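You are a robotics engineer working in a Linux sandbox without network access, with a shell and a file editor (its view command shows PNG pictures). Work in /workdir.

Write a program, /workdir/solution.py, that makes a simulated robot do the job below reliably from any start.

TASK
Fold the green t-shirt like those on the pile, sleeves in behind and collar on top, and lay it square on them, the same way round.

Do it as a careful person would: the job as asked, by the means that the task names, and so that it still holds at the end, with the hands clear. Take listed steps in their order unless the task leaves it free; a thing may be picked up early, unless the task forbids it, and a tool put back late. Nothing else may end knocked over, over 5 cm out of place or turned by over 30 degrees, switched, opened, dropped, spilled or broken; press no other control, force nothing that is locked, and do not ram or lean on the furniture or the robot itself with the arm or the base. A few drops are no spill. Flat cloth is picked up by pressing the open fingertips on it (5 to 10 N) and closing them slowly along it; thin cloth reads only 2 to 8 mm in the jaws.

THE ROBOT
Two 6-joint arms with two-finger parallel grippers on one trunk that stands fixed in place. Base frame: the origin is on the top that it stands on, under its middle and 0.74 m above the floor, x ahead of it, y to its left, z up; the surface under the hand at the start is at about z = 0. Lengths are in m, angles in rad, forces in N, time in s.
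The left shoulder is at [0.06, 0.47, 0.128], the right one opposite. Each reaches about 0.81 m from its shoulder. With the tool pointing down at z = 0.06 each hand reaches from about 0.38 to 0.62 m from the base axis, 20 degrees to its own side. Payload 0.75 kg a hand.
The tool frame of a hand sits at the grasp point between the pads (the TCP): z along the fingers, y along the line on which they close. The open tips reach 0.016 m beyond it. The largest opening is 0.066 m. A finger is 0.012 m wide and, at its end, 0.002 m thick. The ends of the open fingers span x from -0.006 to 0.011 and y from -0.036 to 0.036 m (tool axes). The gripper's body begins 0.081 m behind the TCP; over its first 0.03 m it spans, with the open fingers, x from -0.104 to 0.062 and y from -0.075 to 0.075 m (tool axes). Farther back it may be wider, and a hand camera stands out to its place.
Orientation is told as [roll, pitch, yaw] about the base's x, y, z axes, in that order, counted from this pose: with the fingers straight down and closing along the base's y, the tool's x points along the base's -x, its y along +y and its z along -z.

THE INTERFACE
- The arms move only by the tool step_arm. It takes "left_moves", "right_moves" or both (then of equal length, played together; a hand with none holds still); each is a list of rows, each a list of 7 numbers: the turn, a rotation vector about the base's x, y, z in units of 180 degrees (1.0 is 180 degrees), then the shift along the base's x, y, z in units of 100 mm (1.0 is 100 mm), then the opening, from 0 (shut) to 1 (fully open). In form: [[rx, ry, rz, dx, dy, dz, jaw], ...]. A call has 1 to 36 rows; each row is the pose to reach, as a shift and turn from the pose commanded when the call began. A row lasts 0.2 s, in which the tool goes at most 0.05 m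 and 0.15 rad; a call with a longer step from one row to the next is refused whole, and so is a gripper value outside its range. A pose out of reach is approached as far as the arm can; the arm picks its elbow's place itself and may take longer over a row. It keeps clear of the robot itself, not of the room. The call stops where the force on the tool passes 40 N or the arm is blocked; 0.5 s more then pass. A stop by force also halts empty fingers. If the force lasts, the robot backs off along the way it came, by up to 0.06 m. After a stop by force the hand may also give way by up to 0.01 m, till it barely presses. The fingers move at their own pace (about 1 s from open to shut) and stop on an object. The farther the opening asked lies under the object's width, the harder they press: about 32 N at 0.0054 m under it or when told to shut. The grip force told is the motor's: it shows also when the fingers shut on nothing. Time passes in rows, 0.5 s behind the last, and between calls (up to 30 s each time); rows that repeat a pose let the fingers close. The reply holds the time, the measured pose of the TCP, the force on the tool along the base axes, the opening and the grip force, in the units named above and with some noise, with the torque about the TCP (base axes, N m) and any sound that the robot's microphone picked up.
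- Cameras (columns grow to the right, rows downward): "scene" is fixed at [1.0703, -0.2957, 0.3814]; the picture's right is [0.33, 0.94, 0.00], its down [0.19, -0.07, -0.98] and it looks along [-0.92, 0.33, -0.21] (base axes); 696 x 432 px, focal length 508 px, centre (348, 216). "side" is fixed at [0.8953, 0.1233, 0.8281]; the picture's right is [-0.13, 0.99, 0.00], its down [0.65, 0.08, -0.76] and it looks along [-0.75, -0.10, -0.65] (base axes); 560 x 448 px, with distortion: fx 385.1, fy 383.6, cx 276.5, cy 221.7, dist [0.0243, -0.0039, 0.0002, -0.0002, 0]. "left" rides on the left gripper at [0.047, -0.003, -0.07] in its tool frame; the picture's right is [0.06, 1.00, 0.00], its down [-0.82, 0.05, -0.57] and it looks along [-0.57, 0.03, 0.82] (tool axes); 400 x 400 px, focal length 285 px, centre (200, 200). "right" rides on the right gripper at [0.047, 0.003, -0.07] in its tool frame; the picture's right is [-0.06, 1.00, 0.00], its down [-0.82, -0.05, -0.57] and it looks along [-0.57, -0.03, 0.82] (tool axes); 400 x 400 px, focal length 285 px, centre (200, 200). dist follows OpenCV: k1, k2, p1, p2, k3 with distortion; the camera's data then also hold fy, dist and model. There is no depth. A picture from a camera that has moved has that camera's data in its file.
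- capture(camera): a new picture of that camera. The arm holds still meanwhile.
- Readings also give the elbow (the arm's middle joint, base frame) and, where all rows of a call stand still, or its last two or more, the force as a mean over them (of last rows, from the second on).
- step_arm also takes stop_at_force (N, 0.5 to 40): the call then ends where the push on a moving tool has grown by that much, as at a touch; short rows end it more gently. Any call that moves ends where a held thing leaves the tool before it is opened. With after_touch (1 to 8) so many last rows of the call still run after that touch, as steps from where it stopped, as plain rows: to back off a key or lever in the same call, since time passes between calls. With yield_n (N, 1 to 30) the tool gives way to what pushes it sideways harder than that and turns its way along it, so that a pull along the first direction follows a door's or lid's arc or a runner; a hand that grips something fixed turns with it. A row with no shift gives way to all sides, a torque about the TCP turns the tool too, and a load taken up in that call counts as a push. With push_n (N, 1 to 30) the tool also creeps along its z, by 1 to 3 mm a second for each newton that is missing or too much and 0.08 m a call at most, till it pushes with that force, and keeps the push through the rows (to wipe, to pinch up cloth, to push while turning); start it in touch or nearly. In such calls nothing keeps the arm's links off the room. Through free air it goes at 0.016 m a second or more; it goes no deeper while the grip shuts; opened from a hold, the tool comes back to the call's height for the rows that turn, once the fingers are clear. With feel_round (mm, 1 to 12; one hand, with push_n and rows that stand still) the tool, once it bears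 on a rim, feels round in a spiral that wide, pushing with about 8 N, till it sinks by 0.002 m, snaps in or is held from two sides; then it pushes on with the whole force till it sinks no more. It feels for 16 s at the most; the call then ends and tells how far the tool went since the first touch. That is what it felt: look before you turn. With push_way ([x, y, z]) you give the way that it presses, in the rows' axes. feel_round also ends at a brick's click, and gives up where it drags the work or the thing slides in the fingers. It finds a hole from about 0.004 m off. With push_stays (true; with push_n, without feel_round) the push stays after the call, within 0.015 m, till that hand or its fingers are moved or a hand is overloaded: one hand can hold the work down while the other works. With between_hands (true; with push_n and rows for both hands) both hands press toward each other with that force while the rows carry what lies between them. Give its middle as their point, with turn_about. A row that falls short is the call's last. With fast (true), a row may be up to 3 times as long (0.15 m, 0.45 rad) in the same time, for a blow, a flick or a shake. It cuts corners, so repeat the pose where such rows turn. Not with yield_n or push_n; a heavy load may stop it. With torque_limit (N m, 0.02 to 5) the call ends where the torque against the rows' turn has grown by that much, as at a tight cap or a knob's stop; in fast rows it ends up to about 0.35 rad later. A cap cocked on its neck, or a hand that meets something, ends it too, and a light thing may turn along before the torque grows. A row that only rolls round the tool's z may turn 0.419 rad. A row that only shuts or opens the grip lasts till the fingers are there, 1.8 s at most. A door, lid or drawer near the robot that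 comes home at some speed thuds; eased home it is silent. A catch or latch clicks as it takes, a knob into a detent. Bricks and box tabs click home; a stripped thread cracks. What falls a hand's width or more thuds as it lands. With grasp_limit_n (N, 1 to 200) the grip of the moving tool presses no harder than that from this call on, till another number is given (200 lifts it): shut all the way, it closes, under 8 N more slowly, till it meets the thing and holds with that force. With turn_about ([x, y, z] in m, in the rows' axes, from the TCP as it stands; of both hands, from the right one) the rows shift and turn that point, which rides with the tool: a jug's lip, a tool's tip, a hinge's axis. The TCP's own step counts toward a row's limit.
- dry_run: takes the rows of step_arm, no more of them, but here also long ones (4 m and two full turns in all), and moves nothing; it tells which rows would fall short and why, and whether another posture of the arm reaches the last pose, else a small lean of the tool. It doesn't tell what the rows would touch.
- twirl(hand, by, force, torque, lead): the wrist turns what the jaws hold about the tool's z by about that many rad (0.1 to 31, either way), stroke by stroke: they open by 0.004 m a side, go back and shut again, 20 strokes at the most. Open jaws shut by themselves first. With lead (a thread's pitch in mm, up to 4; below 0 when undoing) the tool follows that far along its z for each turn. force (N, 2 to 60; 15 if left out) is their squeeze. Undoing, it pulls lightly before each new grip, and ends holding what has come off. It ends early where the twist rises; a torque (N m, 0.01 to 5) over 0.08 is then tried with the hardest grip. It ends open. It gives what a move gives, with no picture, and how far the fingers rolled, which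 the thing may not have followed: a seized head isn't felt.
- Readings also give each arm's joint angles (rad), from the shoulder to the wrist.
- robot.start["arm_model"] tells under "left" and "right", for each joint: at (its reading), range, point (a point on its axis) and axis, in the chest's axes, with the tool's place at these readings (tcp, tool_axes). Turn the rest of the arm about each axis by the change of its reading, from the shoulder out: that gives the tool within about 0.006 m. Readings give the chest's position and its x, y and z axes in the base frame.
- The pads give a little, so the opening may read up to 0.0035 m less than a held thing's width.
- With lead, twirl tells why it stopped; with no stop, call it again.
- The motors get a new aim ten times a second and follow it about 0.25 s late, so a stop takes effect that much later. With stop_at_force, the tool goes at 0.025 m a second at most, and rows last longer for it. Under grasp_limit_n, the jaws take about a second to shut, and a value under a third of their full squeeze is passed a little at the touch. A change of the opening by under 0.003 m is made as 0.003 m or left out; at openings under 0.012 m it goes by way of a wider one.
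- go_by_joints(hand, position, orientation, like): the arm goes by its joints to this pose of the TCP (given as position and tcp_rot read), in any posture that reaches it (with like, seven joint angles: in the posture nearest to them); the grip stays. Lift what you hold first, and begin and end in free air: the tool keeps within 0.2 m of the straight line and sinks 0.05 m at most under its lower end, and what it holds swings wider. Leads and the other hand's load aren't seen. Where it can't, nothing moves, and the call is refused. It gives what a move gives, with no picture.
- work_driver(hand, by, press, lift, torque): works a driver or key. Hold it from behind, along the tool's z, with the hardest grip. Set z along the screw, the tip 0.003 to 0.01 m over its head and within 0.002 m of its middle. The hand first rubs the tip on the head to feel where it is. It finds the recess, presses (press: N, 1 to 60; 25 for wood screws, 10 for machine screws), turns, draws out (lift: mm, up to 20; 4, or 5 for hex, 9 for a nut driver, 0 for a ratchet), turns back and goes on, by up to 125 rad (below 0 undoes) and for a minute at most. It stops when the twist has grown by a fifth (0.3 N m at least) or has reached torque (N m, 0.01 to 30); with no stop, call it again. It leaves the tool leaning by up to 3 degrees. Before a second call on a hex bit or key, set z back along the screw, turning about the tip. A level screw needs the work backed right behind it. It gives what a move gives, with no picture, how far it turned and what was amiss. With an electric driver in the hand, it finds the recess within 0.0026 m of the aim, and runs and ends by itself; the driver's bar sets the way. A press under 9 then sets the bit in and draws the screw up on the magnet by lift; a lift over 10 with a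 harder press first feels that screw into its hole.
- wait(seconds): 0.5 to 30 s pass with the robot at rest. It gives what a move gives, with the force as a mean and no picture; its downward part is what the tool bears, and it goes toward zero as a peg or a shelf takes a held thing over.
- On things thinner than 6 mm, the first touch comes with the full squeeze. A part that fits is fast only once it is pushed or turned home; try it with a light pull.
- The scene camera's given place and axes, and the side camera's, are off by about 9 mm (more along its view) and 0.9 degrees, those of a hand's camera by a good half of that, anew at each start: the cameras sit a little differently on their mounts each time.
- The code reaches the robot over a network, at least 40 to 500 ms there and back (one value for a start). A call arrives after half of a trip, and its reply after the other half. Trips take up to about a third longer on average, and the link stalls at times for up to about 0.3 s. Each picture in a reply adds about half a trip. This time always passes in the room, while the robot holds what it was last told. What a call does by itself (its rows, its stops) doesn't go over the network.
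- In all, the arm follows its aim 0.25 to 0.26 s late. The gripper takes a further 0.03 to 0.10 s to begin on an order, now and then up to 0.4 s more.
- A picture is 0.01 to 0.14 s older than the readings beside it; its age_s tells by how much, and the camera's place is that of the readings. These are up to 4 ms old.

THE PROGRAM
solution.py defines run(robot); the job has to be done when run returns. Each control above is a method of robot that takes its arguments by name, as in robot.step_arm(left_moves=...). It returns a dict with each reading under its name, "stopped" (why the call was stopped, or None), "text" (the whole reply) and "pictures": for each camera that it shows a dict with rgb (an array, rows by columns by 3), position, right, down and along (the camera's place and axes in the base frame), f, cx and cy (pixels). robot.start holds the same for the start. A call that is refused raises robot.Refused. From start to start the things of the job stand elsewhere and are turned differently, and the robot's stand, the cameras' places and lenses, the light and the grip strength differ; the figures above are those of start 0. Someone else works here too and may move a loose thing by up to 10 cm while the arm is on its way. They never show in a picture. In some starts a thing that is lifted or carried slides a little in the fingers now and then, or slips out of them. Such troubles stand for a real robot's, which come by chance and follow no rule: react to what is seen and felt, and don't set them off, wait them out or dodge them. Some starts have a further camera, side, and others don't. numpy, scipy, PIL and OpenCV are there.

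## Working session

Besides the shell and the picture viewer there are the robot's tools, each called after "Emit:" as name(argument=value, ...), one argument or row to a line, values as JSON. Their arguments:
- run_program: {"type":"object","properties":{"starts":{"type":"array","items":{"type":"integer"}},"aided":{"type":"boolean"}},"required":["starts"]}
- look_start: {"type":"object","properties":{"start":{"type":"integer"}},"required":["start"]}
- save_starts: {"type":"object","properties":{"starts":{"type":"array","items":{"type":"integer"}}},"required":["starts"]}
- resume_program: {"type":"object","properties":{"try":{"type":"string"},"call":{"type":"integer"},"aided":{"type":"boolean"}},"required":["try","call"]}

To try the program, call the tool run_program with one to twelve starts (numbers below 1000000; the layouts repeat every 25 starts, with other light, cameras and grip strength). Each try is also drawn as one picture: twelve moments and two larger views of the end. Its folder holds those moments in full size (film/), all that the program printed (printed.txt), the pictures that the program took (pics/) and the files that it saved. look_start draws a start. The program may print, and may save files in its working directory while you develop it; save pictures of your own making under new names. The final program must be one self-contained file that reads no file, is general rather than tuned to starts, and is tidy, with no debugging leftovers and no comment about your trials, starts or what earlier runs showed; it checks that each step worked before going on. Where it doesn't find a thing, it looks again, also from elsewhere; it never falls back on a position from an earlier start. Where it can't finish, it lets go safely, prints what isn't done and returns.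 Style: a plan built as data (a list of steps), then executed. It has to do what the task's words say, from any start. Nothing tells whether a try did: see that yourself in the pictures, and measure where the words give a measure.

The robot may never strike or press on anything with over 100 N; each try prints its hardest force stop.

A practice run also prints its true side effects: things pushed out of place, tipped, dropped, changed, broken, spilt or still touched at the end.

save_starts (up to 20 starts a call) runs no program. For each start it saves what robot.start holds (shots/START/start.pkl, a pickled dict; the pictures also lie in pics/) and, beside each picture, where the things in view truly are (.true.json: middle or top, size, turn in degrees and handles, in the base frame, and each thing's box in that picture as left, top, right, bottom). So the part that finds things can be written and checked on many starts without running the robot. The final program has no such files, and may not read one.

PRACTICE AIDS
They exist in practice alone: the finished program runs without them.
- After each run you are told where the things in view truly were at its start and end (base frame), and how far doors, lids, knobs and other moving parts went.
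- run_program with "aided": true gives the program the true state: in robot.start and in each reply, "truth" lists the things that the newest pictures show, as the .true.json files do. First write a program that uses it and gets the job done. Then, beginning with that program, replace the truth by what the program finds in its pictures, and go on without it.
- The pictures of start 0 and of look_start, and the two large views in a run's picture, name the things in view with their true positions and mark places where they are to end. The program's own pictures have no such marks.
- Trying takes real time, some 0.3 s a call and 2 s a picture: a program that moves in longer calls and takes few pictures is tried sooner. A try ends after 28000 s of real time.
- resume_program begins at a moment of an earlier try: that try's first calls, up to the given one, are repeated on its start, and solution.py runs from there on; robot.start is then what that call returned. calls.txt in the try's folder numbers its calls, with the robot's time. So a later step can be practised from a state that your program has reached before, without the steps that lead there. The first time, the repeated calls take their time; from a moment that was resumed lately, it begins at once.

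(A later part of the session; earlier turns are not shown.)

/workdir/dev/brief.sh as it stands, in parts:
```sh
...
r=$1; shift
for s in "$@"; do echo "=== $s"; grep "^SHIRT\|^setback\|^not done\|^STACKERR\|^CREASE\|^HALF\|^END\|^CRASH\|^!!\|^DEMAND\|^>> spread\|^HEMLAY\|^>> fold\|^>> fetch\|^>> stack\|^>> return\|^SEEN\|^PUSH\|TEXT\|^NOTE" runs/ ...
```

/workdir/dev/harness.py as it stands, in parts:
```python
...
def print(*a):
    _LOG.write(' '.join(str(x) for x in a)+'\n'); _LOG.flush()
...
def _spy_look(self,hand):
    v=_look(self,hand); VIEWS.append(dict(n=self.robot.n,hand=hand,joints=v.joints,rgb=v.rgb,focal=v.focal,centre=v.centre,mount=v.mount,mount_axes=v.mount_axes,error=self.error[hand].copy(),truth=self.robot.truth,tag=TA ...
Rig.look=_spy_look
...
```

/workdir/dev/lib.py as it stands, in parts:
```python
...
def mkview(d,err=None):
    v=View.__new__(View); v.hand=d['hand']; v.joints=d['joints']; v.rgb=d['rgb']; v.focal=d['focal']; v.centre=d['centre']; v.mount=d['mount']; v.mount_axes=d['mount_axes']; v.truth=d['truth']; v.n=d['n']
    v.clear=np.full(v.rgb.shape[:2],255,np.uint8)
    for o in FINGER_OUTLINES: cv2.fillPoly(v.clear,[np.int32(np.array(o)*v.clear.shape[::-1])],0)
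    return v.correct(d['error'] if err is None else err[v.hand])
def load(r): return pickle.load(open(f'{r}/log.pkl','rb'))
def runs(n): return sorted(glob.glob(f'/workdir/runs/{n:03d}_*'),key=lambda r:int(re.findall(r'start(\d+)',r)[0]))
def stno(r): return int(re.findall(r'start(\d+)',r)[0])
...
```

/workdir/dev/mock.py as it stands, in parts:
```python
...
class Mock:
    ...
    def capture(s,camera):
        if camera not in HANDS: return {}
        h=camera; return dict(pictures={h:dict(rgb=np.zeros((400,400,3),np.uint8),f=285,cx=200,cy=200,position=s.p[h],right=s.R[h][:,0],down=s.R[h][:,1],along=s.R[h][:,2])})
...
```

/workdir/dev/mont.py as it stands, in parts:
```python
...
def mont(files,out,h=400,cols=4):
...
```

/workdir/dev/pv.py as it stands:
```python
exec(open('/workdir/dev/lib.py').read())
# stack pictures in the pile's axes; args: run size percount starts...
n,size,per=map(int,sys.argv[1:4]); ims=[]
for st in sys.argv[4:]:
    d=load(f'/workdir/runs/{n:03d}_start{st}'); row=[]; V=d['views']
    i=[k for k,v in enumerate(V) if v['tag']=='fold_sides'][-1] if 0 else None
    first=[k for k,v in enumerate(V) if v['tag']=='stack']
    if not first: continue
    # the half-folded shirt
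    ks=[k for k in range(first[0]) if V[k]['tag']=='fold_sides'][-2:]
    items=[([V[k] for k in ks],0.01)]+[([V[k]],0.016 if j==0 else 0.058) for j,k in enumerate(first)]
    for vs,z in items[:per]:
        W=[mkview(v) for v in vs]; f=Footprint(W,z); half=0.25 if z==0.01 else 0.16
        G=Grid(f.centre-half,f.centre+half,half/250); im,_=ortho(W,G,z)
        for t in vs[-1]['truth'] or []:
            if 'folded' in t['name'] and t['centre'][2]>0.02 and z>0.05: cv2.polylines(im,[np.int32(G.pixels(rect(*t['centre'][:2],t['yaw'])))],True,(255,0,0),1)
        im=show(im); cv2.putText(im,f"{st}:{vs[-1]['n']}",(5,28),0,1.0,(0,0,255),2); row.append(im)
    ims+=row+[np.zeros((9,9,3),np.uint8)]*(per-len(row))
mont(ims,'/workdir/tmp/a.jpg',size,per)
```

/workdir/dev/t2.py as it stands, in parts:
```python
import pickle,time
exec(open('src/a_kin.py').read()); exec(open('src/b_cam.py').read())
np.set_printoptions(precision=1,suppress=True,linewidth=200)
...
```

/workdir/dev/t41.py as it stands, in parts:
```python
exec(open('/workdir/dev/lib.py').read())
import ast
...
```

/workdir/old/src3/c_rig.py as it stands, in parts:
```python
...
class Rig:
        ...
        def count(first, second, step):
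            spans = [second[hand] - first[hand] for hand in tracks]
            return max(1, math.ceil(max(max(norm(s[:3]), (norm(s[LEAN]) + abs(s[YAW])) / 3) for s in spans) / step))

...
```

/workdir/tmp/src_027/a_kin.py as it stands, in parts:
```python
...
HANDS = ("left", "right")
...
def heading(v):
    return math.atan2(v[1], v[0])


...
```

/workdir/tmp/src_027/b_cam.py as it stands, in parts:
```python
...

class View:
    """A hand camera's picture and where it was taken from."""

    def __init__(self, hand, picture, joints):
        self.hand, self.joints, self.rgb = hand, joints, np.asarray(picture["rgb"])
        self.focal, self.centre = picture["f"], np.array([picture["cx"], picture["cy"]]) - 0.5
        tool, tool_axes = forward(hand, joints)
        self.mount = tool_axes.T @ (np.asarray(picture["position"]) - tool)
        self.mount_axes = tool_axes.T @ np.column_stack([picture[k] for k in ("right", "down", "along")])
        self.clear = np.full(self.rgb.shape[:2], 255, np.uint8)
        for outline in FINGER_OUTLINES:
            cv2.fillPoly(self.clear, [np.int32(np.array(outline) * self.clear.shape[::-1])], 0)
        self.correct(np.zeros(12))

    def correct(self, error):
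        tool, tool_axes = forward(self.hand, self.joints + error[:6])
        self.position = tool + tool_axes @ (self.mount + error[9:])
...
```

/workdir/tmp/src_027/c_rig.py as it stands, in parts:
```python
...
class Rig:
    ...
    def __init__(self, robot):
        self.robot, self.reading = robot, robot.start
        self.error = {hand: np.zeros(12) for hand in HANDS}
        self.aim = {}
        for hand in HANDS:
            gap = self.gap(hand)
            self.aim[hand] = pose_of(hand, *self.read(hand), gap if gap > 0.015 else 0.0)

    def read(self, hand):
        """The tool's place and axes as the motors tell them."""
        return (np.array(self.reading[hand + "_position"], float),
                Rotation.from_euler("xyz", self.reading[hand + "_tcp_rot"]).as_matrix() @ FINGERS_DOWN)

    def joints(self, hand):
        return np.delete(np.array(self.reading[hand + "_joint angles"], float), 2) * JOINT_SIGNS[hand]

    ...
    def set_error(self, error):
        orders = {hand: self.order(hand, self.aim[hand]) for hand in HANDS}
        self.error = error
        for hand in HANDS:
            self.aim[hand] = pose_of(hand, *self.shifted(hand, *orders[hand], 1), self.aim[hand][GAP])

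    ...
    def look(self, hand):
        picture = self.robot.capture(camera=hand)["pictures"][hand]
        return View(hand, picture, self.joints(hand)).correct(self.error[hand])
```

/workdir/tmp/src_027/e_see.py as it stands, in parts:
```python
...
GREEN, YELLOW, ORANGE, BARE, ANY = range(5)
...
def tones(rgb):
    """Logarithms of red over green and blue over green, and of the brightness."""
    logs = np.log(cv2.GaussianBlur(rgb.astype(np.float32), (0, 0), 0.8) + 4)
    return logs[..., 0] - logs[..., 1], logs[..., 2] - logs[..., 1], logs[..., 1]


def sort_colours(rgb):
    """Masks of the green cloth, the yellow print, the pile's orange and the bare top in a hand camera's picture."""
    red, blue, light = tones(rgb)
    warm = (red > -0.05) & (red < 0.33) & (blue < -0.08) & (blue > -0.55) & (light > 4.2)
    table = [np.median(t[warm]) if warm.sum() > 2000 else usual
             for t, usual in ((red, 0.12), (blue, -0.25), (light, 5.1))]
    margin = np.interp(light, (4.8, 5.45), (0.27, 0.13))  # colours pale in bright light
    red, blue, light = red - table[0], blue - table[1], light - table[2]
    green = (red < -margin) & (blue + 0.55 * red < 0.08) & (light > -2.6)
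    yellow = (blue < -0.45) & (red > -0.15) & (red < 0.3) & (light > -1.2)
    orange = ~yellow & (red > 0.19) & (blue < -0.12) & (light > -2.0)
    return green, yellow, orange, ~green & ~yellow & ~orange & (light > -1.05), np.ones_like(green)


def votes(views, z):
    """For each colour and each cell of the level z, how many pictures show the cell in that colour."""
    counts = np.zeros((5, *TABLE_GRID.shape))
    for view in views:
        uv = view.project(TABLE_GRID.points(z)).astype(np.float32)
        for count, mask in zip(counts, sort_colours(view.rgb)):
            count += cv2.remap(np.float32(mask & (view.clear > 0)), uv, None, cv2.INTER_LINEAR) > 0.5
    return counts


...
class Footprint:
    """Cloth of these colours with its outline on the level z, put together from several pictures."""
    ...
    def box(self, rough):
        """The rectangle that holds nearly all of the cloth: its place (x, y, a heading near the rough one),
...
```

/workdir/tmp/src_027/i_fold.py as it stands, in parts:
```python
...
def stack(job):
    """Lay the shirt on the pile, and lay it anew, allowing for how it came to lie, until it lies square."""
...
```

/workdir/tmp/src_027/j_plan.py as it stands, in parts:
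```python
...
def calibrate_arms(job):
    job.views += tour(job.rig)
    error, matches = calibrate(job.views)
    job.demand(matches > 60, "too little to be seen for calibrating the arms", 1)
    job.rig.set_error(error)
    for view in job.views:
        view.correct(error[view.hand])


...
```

```bash
cd /workdir && awk '/^>> stack/{f=1} f' runs/027_start127/log.txt | grep -v "fast\|TRUTH" | sed 's/np.float64//g' | head -90 | cut -c1-210; grep -h "^PARCEL" runs/027_start{126,142,141,144,138}/log.txt | sed 's/np.float64//g; s/array//g' | cut -c1-200
```

```text
>> stack
       off(mm) r [ 5.  2. -0.] aim [ 0.459 -0.087  0.456  0.918  0.579  3.62   0.066]
>> parcel_layout [0. 1.]
PARCEL L 0.225 [0.603 0.107 1.501] box (array([ 0.582, -0.005,  1.501]), array([0.113, 0.088]), (0.013653646116991672)) edges [0.086 0.069 0.103 0.078] bee [-0.141 -0.   ]
>> pinch_crease 0.0
       off(mm) r [-5. -4.  4.] aim [ 0.499 -0.105  0.054  0.022  0.349  1.509  0.043]
  #250 [3378s t=539.4] rows=3 {} | r [0.4951, -0.1016, 0.0255] F[0.2, 0.9, 2.7] gap 0.0434
       off(mm) r [-3. -1.  2.] aim [ 0.499 -0.105  0.023  0.022  0.349  1.509  0.043]
  #251 [3402s t=541.5] rows=5 {'push_n': 7} | r [0.499, -0.1009, 0.0207] F[-0.4, -2.6, 6.2] gap 0.0059
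       off(mm) r [ 1. -0. -3.] aim [ 0.499 -0.105  0.023  0.022  0.349  1.509  0.   ]
CREASE gaps 0.0043 0.0059 width 0.166 spin -1.66 {'left': (0.15), 'right': (0.35)}
  #252 [3455s t=548.9] rows=33 {} | l [0.3951, 0.0781, 0.4061] F[-0.5, -0.5, -0.7] gap 0.004 | r [0.211, 0.0881, 0.4152] F[1.6, 2.0, 1.7] gap 0.005
       off(mm) l [  2.  -5. -14.] aim [ 0.391  0.081  0.419  0.192 -0.724 -0.071  0.   ] r [ 6.  2. -8.] aim [ 0.21   0.085  0.416  0.612  0.803 -0.159  0.   ]
  #253 [3503s t=555.0] rows=27 {} | l [0.3988, 0.1067, 0.0663] F[4.0, -5.4, 1.2] gap 0.004 | r [0.2132, 0.1313, 0.0781] F[0.8, 1.8, 1.3] gap 0.0047
       off(mm) l [ -5.  -1. -12.] aim [ 0.402  0.107  0.077 -0.191 -0.276 -0.071  0.   ] r [ 1.  1. -5.] aim [ 0.216  0.126  0.076  0.43   0.137 -0.159  0.   ]
  #254 [3513s t=556.2] rows=1 {} | r [0.2096, 0.131, 0.0735] F[-0.2, -10.0, -0.1] gap 0.0347
       off(mm) r [ -3.   1. -10.] aim [ 0.216  0.126  0.076  0.43   0.137 -0.159  0.035]
  #255 [3524s t=557.4] rows=3 {} | r [0.2132, 0.1642, 0.0863] F[-1.3, -7.3, -0.7] gap 0.0347
       off(mm) r [ -3.  -1. -13.] aim [ 0.221  0.16   0.091  0.47   0.292 -0.159  0.035]
  #256 [3533s t=558.7] rows=3 {} | r [0.2123, 0.1671, 0.1635] F[0.4, 3.1, -1.3] gap 0.0347
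       off(mm) r [ -3.   3. -34.] aim [ 0.221  0.16   0.19   0.507  0.437 -0.159  0.035]
       off(mm) r [ 2. 10. -7.] aim [ 0.297 -0.012  0.451  0.612  0.72   3.959  0.066]
>> parcel_layout [ 0.99  -0.142]
PARCEL L 0.233 [ 0.422  0.013 -0.256] box (array([ 0.309,  0.038, -0.256]), array([0.116, 0.091]), (0.012972468347770577)) edges [0.082 0.101 0.086 0.08 ] bee [-0.145  0.   ]
>> lies_square 0.014
STACKERR False 0.014 [  2.   2.   4.   9.   6.   6.   5. -11.] bee [-0.035  0.009] beyond 0.017 pile [ 0.316  0.036 -0.143]
   SLABS [([0.322, 0.031, 0.031], -99.0), ([0.321, 0.022, 0.01], -99.0)]
>> pinch_crease 0.042
       off(mm) r [-2. -4.  8.] aim [0.228 0.141 0.096 0.241 0.308 2.878 0.034]
  #260 [3589s t=566.3] rows=3 {} | r [0.221, 0.1429, 0.0762] F[0.1, 0.3, 2.3] gap 0.0338
       off(mm) r [-3. -3.  6.] aim [0.228 0.141 0.065 0.241 0.308 2.878 0.034]
  #261 [3607s t=568.3] rows=5 {'push_n': 7} | r [0.2235, 0.1446, 0.0602] F[-1.2, -4.7, 0.8] gap 0.0
       off(mm) r [ -0.  -1. -10.] aim [0.228 0.141 0.065 0.241 0.308 2.878 0.   ]
!! pinch_crease Miss('the fingers shut on nothing')
  #262 [3618s t=569.5] rows=1 {} | r [0.2242, 0.1462, 0.0607] F[0.2, 1.4, 2.0] gap 0.0298
       off(mm) r [1. 2. 0.] aim [0.227 0.14  0.055 0.235 0.281 2.881 0.03 ]
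  #263 [3627s t=570.4] rows=1 {} | r [0.2241, 0.1431, 0.0633] F[-1.1, -4.4, -1.8] gap 0.0298
       off(mm) r [  0.  -1. -12.] aim [0.227 0.14  0.07  0.235 0.281 2.881 0.03 ]
  #264 [3643s t=571.9] rows=4 {} | r [0.2273, 0.1488, 0.1773] F[-0.4, -0.5, -2.4] gap 0.0301
       off(mm) r [  4.   6. -18.] aim [0.227 0.14  0.19  0.27  0.406 2.881 0.03 ]
       off(mm) r [10.  8. -5.] aim [ 0.297 -0.012  0.451  0.612  0.72   3.959  0.066]
>> parcel_layout [ 0.99  -0.142]
PARCEL L 0.232 [ 0.43   0.022 -0.195] box (array([ 0.315,  0.036, -0.195]), array([0.116, 0.089]), (0.010296906624063532)) edges [0.081 0.103 0.076 0.085] bee [-0.148 -0.   ]
>> pinch_crease 0.042
       off(mm) r [-4. -6.  9.] aim [0.229 0.13  0.096 0.214 0.204 2.964 0.034]
  #268 [3689s t=577.9] rows=3 {} | r [0.2224, 0.1327, 0.0804] F[0.0, 2.4, 0.8] gap 0.0335
       off(mm) r [-3. -1. 10.] aim [0.229 0.13  0.065 0.214 0.204 2.964 0.034]
  #269 [3704s t=579.9] rows=5 {'push_n': 7} | r [0.2265, 0.1327, 0.0638] F[-2.0, -8.0, 0.3] gap 0.0
       off(mm) r [ 1. -1. -7.] aim [0.229 0.13  0.065 0.214 0.204 2.964 0.   ]
!! pinch_crease Miss('the fingers shut on nothing')
  #270 [3713s t=581.2] rows=1 {} | r [0.2266, 0.1341, 0.0639] F[0.5, -0.5, 1.8] gap 0.0298
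       off(mm) r [0. 1. 0.] aim [0.23  0.128 0.059 0.217 0.205 2.962 0.03 ]
  #271 [3720s t=582.0] rows=1 {} | r [0.2266, 0.1317, 0.0706] F[-1.3, -5.2, -1.8] gap 0.0301
       off(mm) r [ 0. -1. -8.] aim [0.23  0.128 0.074 0.217 0.205 2.962 0.03 ]
  #272 [3733s t=583.2] rows=3 {} | r [0.227, 0.1344, 0.1781] F[-0.3, -1.0, -2.7] gap 0.0301
       off(mm) r [  1.   3. -17.] aim [0.23  0.128 0.19  0.261 0.359 2.962 0.03 ]
       off(mm) r [ 4. 15.  3.] aim [ 0.297 -0.012  0.451  0.612  0.72   3.959  0.066]
       off(mm) r [6. 9. 5.] aim [ 0.347 -0.046  0.451  0.685  0.651  3.855  0.066]
>> parcel_layout [ 0.99  -0.142]
PARCEL L 0.230 [ 0.433  0.026 -0.152] box (array([ 0.318,  0.034, -0.152]), array([0.115, 0.089]), (0.00993670141877638)) edges [0.083 0.102 0.075 0.086] bee [-0.147  0.   ]
>> pinch_crease 0.042
       off(mm) r [-6. -9.  6.] aim [0.23  0.121 0.096 0.216 0.212 3.016 0.034]
  #278 [3785s t=590.5] rows=3 {} | r [0.2251, 0.1194, 0.0776] F[0.2, 0.8, 1.8] gap 0.0344
       off(mm) r [-2. -6.  7.] aim [0.23  0.121 0.065 0.216 0.212 3.016 0.034]
  #279 [3800s t=592.6] rows=5 {'push_n': 7} | r [0.228, 0.1224, 0.0639] F[0.7, 1.3, 1.4] gap 0.0
       off(mm) r [ 1. -3. -6.] aim [0.23  0.121 0.065 0.216 0.212 3.016 0.   ]
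!! pinch_crease Miss('the fingers shut on nothing')
  #280 [3811s t=593.8] rows=1 {} | r [0.2274, 0.1221, 0.0614] F[-1.3, 0.0, 2.5] gap 0.0298
       off(mm) r [-1. -0. -2.] aim [0.231 0.118 0.059 0.23  0.22  3.01  0.03 ]
  #281 [3817s t=594.6] rows=1 {} | r [0.2281, 0.1217, 0.0725] F[-2.1, -7.4, -0.5] gap 0.0301
       off(mm) r [-0. -1. -6.] aim [0.231 0.118 0.074 0.23  0.22  3.01  0.03 ]
  #282 [3828s t=595.9] rows=3 {} | r [0.2313, 0.1224, 0.1815] F[-0.5, -1.8, -1.6] gap 0.0301
       off(mm) r [  3.   2. -14.] aim [0.231 0.118 0.19  0.255 0.306 3.01  0.03 ]
       off(mm) r [  6.  10. -10.] aim [ 0.297 -0.012  0.451  0.612  0.72   3.959  0.066]
       off(mm) r [ 7.  4. -2.] aim [ 0.351 -0.049  0.451  0.686  0.651  3.856  0.066]
>> parcel_layout [ 0.99  -0.142]
PARCEL L 0.227 [ 0.436  0.045 -0.064] box (array([ 0.322,  0.034, -0.064]), array([0.113, 0.088]), (0.011490523263559593)) edges [0.07  0.108 0.069 0.097] bee [-0.147 -0.   ]
!! stack Trouble('the shirt does not lie square on the pile')
setback in 'lay the shirt on the pile': the shirt does not lie square on the pile
  #287 [3868s t=600.6] rows=1 {} | l [0.4006, 0.1104, 0.0693] F[0.0, -0.6, 0.7] gap 0.04
       off(mm) l [-3.  2. -9.] aim [ 0.402  0.107  0.077 -0.191 -0.276 -0.071  0.04 ]
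  #288 [3872s t=601.4] rows=1 {} | l [0.3995, 0.1118, 0.0746] F[-0.4, 0.4, -2.6] gap 0.04
       off(mm) l [ -4.   4. -19.] aim [ 0.402  0.107  0.092 -0.191 -0.276 -0.071  0.04 ]
  #289 [3877s t=602.2] rows=1 {} | l [0.399, 0.1121, 0.1109] F[0.7, -0.5, -2.5] gap 0.04
       off(mm) l [ -5.   4. -20.] aim [ 0.402  0.107  0.13  -0.191 -0.276 -0.071  0.04 ]
>> clear_lane
       off(mm) l [ 3. -3.  7.] aim [ 0.343  0.163  0.487  0.527 -0.528 -3.714  0.066] r [-1.  1.  6.] aim [ 0.343 -0.163  0.487  0.527  0.528  3.714  0.066]
SHIRT #292 t=605.7 area 0.041 bee 0.0022 misfit 0.253 L 0.173 up -1.71 hem [0.33  0.119] edges [0.121 0.122 0.    0.    0.    0.   ] open False face 1
       off(mm) r [-3. -5. 15.] aim [ 0.33  -0.44   0.28   0.     0.     0.     0.066]
       off(mm) l [0. 2. 6.] aim [0.332 0.118 0.093 0.    0.    0.104 0.045]
PARCEL L 0.225 [ 0.602 -0.112 -1.553] box (([ 0.573, -0.   , -1.553]), ([0.113, 0.081]), (0.012185461399456796)) edges [0.051 0.083 0.054 0.108] bee [-0.14 -0.  ]
PARCEL L 0.229 [ 0.227  0.02  -2.981] box (([ 0.34 ,  0.039, -2.981]), ([0.114, 0.095]), (0.01212938861381467)) edges [0.082 0.062 0.1   0.1  ] bee [-0.147 -0.   ]
PARCEL L 0.227 [ 0.227  0.029 -3.042] box (([ 0.34 ,  0.042, -3.042]), ([0.114, 0.095]), (0.008139570206592048)) edges [0.087 0.095 0.097 0.101] bee [-0.146  0.   ]
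PARCEL L 0.212 [ 0.604 -0.104 -1.527] box (([ 0.585,  0.001, -1.527]), ([0.106, 0.085]), (0.007724492473798347)) edges [0.071 0.096 0.072 0.1  ] bee [-0.132 -0.   ]
PARCEL L 0.215 [ 0.225  0.026 -3.04 ] box (([ 0.332,  0.033, -3.04 ]), ([0.107, 0.093]), (0.009619911498660247)) edges [0.086 0.047 0.102 0.093] bee [-0.141  0.   ]
PARCEL L 0.215 [ 0.224  0.035 -3.092] box (([ 0.332,  0.039, -3.092]), ([0.108, 0.095]), (0.012042695880230242)) edges [0.09  0.094 0.101 0.096] bee [-0.14  0.  ]
PARCEL L 0.212 [0.585 0.107 1.571] box (([0.586, 0.001, 1.571]), ([0.106, 0.087]), (0.010814432989689954)) edges [0.075 0.087 0.089 0.085] bee [-0.136 -0.   ]
PARCEL L 0.218 [ 0.427  0.01  -0.205] box (([ 0.318,  0.025, -0.205]), ([0.109, 0.087]), (0.013503541450499632)) edges [0.078 0.095 0.074 0.085] bee [-0.147 -0.   ]
PARCEL L 0.216 [ 0.426  0.02  -0.126] box (([ 0.319,  0.029, -0.126]), ([0.108, 0.093]), (0.009014207726675258)) edges [0.095 0.099 0.081 0.083] bee [-0.146  0.   ]
PARCEL L 0.213 [0.586 0.097 1.571] box (([ 0.577, -0.009,  1.571]), ([0.106, 0.079]), (0.010811958762885945)) edges [0.084 0.07  0.092 0.072] bee [-0.136 -0.   ]
PARCEL L 0.221 [ 0.425  0.001 -0.235] box (([ 0.316,  0.02 , -0.235]), ([0.11 , 0.088]), (0.012586336013514318)) edges [0.087 0.099 0.079 0.092] bee [-0.145 -0.   ]
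PARCEL L 0.223 [ 0.425  0.004 -0.261] box (([ 0.315,  0.023, -0.261]), ([0.112, 0.09 ]), (0.010797580301937934)) edges [0.085 0.105 0.078 0.091] bee [-0.148 -0.   ]
PARCEL L 0.217 [ 0.42   0.017 -0.174] box (([ 0.311,  0.024, -0.174]), ([0.109, 0.086]), (0.012500363639168094)) edges [0.077 0.104 0.073 0.089] bee [-0.143 -0.   ]
PARCEL L 0.219 [ 0.422  0.02  -0.157] box (([ 0.313,  0.03 , -0.157]), ([0.109, 0.089]), (0.00823073307445285)) edges [0.088 0.104 0.081 0.091] bee [-0.143  0.   ]
PARCEL L 0.226 [0.601 0.111 1.545] box (([ 0.585, -0.002,  1.545]), ([0.113, 0.084]), (0.012101075045702514)) edges [0.096 0.073 0.098 0.066] bee [-0.139  0.   ]
PARCEL L 0.227 [0.429 0.014 0.044] box (([0.315, 0.015, 0.044]), ([0.113, 0.086]), (0.013625585299623988)) edges [0.088 0.08  0.088 0.078] bee [-0.146  0.   ]
PARCEL L 0.221 [0.425 0.024 0.105] box (([0.315, 0.009, 0.105]), ([0.111, 0.089]), (0.01281949757321292)) edges [0.087 0.093 0.082 0.087] bee [-0.144 -0.   ]
PARCEL L 0.218 [0.421 0.033 0.166] box (([0.314, 0.012, 0.166]), ([0.109, 0.093]), (0.009846271844281163)) edges [0.097 0.097 0.083 0.088] bee [-0.143  0.   ]
```

```bash
cd /workdir && python dev/pv.py 27 380 4 127
```

```text
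(no output)
```

View /workdir/tmp/a.jpg

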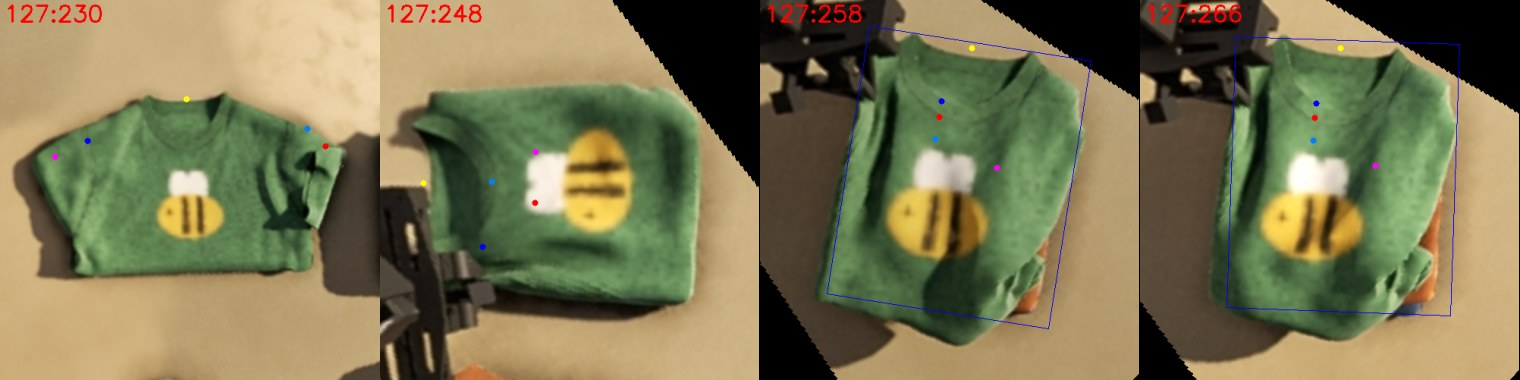

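```bash
cd /workdir && python - <<'E'
import re
def sub(f,a,b,n=1):
    s=open('src/'+f).read(); assert s.count(a)==n,(f,a,s.count(a)); open('src/'+f,'w').write(s.replace(a,b))
# colour cast
sub('b_cam.py','''

class View:''','''# The bare top in a picture without a colour cast: logarithms of red over green, blue over green and brightness.
PLAIN_TOP = np.array([0.12, -0.25, 5.1])


class View:''')
sub('b_cam.py','''        self.correct(np.zeros(12))

    def correct(self, error):
''','''        self.top = PLAIN_TOP
        self.correct(np.zeros(12))

    def correct(self, error):
''')
sub('c_rig.py','''        self.aim = {}
''','''        self.top = dict.fromkeys(HANDS, PLAIN_TOP)
        self.touches, self.aim = {hand: [] for hand in HANDS}, {}
''')
sub('c_rig.py','''        picture = self.robot.capture(camera=hand)["pictures"][hand]
        return View(hand, picture, self.joints(hand)).correct(self.error[hand])
''','''        picture = self.robot.capture(camera=hand)["pictures"][hand]
        return self.adjusted(View(hand, picture, self.joints(hand)))

    def adjusted(self, view):
        """The view with what is known by now about its arm and its camera."""
        view.top = self.top[view.hand]
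        return view.correct(self.error[view.hand])
''')
sub('e_see.py','''def sort_colours(rgb):
    """Masks of the green cloth, the yellow print, the pile's orange and the bare top in a hand camera's picture."""
    red, blue, light = tones(rgb)
    warm = (red > -0.05) & (red < 0.33) & (blue < -0.08) & (blue > -0.55) & (light > 4.2)
    table = [np.median(t[warm]) if warm.sum() > 2000 else usual
             for t, usual in ((red, 0.12), (blue, -0.25), (light, 5.1))]
''','''def top_tones(views):
    """The tones of the bare top as one camera shows them: it fills most of the brighter parts of its pictures."""
    shown = [np.stack(tones(view.rgb), -1)[view.clear > 0][::16] for view in views]
    return np.median([np.median(t[t[:, 2] > np.percentile(t[:, 2], 30)], axis=0) for t in shown], axis=0)


def sort_colours(view):
    """Masks of the green cloth, the yellow print, the pile's orange and the bare top in a hand camera's picture."""
    red, blue, light = tones(view.rgb)
    bare = (np.abs(red - view.top[0]) < 0.14) & (np.abs(blue - view.top[1]) < 0.17) & (light > view.top[2] - 0.9)
    table = [np.median(t[bare]) for t in (red, blue, light)] if bare.sum() > 2000 else view.top
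''')
sub('e_see.py','sort_colours(view.rgb)','sort_colours(view)')
sub('j_plan.py','''    job.rig.set_error(error)
    for view in job.views:
        view.correct(error[view.hand])
''','''    job.rig.set_error(error)
    job.rig.top = {hand: top_tones([view for view in job.views if view.hand == hand]) for hand in HANDS}
    job.views = [job.rig.adjusted(view) for view in job.views]
''')
E
cat > dev/t42.py <<'E'
exec(open('/workdir/dev/lib.py').read())
def old(rgb):
    red, blue, light = tones(rgb)
    warm = (red > -0.05) & (red < 0.33) & (blue < -0.08) & (blue > -0.55) & (light > 4.2)
    table = [np.median(t[warm]) if warm.sum() > 2000 else usual for t, usual in ((red, 0.12), (blue, -0.25), (light, 5.1))]
    margin = np.interp(light, (4.8, 5.45), (0.27, 0.13))
    red, blue, light = red - table[0], blue - table[1], light - table[2]
    green = (red < -margin) & (blue + 0.55 * red < 0.08) & (light > -2.6)
    yellow = (blue < -0.45) & (red > -0.15) & (red < 0.3) & (light > -1.2)
    orange = ~yellow & (red > 0.19) & (blue < -0.12) & (light > -2.0)
    return green,yellow,orange
for r in map(int,sys.argv[1:]):
  for d in runs(r):
    D=load(d); V=views_of(D); diff=[]
    for v in V[::3]:
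        diff.append([(a^b)[v.clear>0].sum() for a,b in zip(old(v.rgb),sort_colours(v))])
    for v in V[:28]: v.correct(D['error'][v.hand])
    p=Footprint(V[:28],0.038,(ORANGE,))
    print(stno(d),V[0].top,V[1].top,'diff max',np.max(diff,0),'pile',p.found and (p.box(heading(p.centre-p.emblem.mean(0)))[0],round(p.area,4),round(p.emblem_area,4)),flush=True)
E
python - <<'E'
s=open('/workdir/dev/lib.py').read()
s=s.replace("v.truth=d['truth']; v.n=d['n']","v.truth=d['truth']; v.n=d['n']; v.top=d.get('top',PLAIN_TOP)")
s+='''
def views_of(D):
    V=[mkview(v) for v in D['views']]
    top={h:top_tones([v for v in V[:28] if v.hand==h]) for h in HANDS}
    for v in V: v.top=top[v.hand]
    return V
'''
open('/workdir/dev/lib.py','w').write(s)
s=open('/workdir/dev/harness.py').read()
s=s.replace("error=self.error[hand].copy(),truth","error=self.error[hand].copy(),top=v.top,truth")
open('/workdir/dev/harness.py','w').write(s)
E
time python dev/t42.py 27 26
```

```text
126 [ 0.086 -0.265  4.996] [ 0.097 -0.267  5.042] diff max [4 2 6] pile (array([ 0.309,  0.482, -3.137]), 0.0361, 0.0041)
127 [ 0.145 -0.313  5.264] [ 0.14  -0.31   5.156] diff max [15 14 33] pile (array([ 0.285, -0.379,  0.023]), 0.0364, 0.0043)
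129 [-0.34   0.01   5.208] [ 0.121 -0.24   5.054] diff max [100617   2412  18813] pile (array([0.415, 0.479, 3.126]), 0.0355, 0.0042)
130 [ 0.127 -0.248  4.923] [ 0.127 -0.267  5.051] diff max [ 3  8 23] pile (array([ 0.412,  0.478, -3.145]), 0.0349, 0.0038)
131 [ 0.152 -0.29   4.995] [ 0.111 -0.259  4.956] diff max [2 2 5] pile (array([0.554, 0.41 , 2.395]), 0.0366, 0.0042)
132 [ 0.125 -0.288  5.078] [ 0.087 -0.248  4.995] diff max [ 7  5 12] pile (array([ 0.335, -0.436,  0.002]), 0.0358, 0.0041)
133 [ 0.104 -0.242  5.02 ] [ 0.062 -0.198  5.125] diff max [1 2 4] pile (array([ 0.411,  0.479, -3.092]), 0.0354, 0.004)
135 [ 0.06  -0.2    4.843] [ 0.105 -0.242  4.92 ] diff max [10  4  7] pile (array([ 0.312,  0.482, -3.104]), 0.0365, 0.0041)
138 [ 0.091 -0.199  5.038] [ 0.109 -0.217  5.109] diff max [ 7  3 21] pile (array([ 0.542, -0.422,  0.798]), 0.0366, 0.004)
141 [ 0.136 -0.235  5.09 ] [ 0.108 -0.201  5.172] diff max [ 9  7 16] pile (array([ 0.289, -0.381, -0.004]), 0.0358, 0.0044)
142 [ 0.067 -0.222  5.221] [ 0.072 -0.219  5.152] diff max [4 4 8] pile (array([ 0.42 ,  0.476, -3.139]), 0.0356, 0.0041)
144 [ 0.023 -0.142  5.237] [ 0.004 -0.099  5.183] diff max [ 6 21 29] pile (array([ 0.294, -0.383,  0.034]), 0.0358, 0.0042)
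100 [ 0.116 -0.236  5.088] [ 0.156 -0.272  5.176] diff max [ 5  4 14] pile (array([0.305, 0.486, 3.188]), 0.0352, 0.0039)
102 [ 0.111 -0.224  5.176] [ 0.152 -0.249  5.184] diff max [8 4 3] pile (array([ 0.288, -0.378,  0.004]), 0.0355, 0.0042)
103 [ 0.147 -0.296  4.907] [ 0.151 -0.272  4.936] diff max [26 36 84] pile (array([ 0.314,  0.486, -3.145]), 0.0357, 0.0041)
104 [ 0.12  -0.297  5.099] [ 0.119 -0.294  5.044] diff max [12  9 25] pile (array([0.418, 0.477, 3.182]), 0.0358, 0.0042)
106 [ 0.029 -0.143  5.115] [ 0.06  -0.158  5.037] diff max [4 2 7] pile (array([0.554, 0.407, 2.388]), 0.0364, 0.0041)
107 [ 0.073 -0.168  5.149] [ 0.068 -0.166  5.122] diff max [ 9  3 10] pile (array([ 0.338, -0.437,  0.011]), 0.0359, 0.0042)
109 [ 0.096 -0.164  5.045] [ 0.054 -0.175  5.059] diff max [ 5  8 19] pile (array([0.551, 0.407, 2.361]), 0.0364, 0.004)
111 [ 0.099 -0.248  5.195] [ 0.007 -0.196  5.307] diff max [10 11 21] pile (array([0.41 , 0.482, 3.172]), 0.0354, 0.0042)
113 [ 0.039 -0.129  5.154] [ 0.028 -0.137  5.258] diff max [26 45 22] pile (array([ 0.539, -0.425,  0.798]), 0.0366, 0.0039)
114 [ 0.026 -0.154  5.012] [ 0.035 -0.159  5.017] diff max [22 17 29] pile (array([ 0.285, -0.38 ,  0.003]), 0.0352, 0.004)
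115 [ 0.054 -0.23   5.193] [ 0.059 -0.245  5.141] diff max [ 6  6 13] pile (array([ 0.537, -0.416,  0.805]), 0.0364, 0.004)
118 [ 0.11  -0.283  4.912] [ 0.111 -0.297  4.894] diff max [ 3 35 11] pile (array([ 0.336, -0.432,  0.028]), 0.0355, 0.0036)
real	0m22.798s
user	0m24.028s
sys	0m1.430s
```

```bash
cd /workdir && cat > dev/t37.py <<'E'
exec(open('/workdir/dev/lib.py').read())
V=views_of(load('/workdir/runs/027_start129'))
ims=[]
for k in (0,1,2,6,14,18,20,24,28):
    v=V[k]; m=sort_colours(v); o=v.rgb[...,::-1].copy(); c=np.zeros_like(o)
    for mask,col in zip(m,[(0,200,0),(0,255,255),(0,100,255),(150,150,150)]): c[mask]=col
    ims+=[o,c]
mont(ims,'/workdir/tmp/a.jpg',260,6)
E
python dev/t37.py
```

```text
(no output)
```

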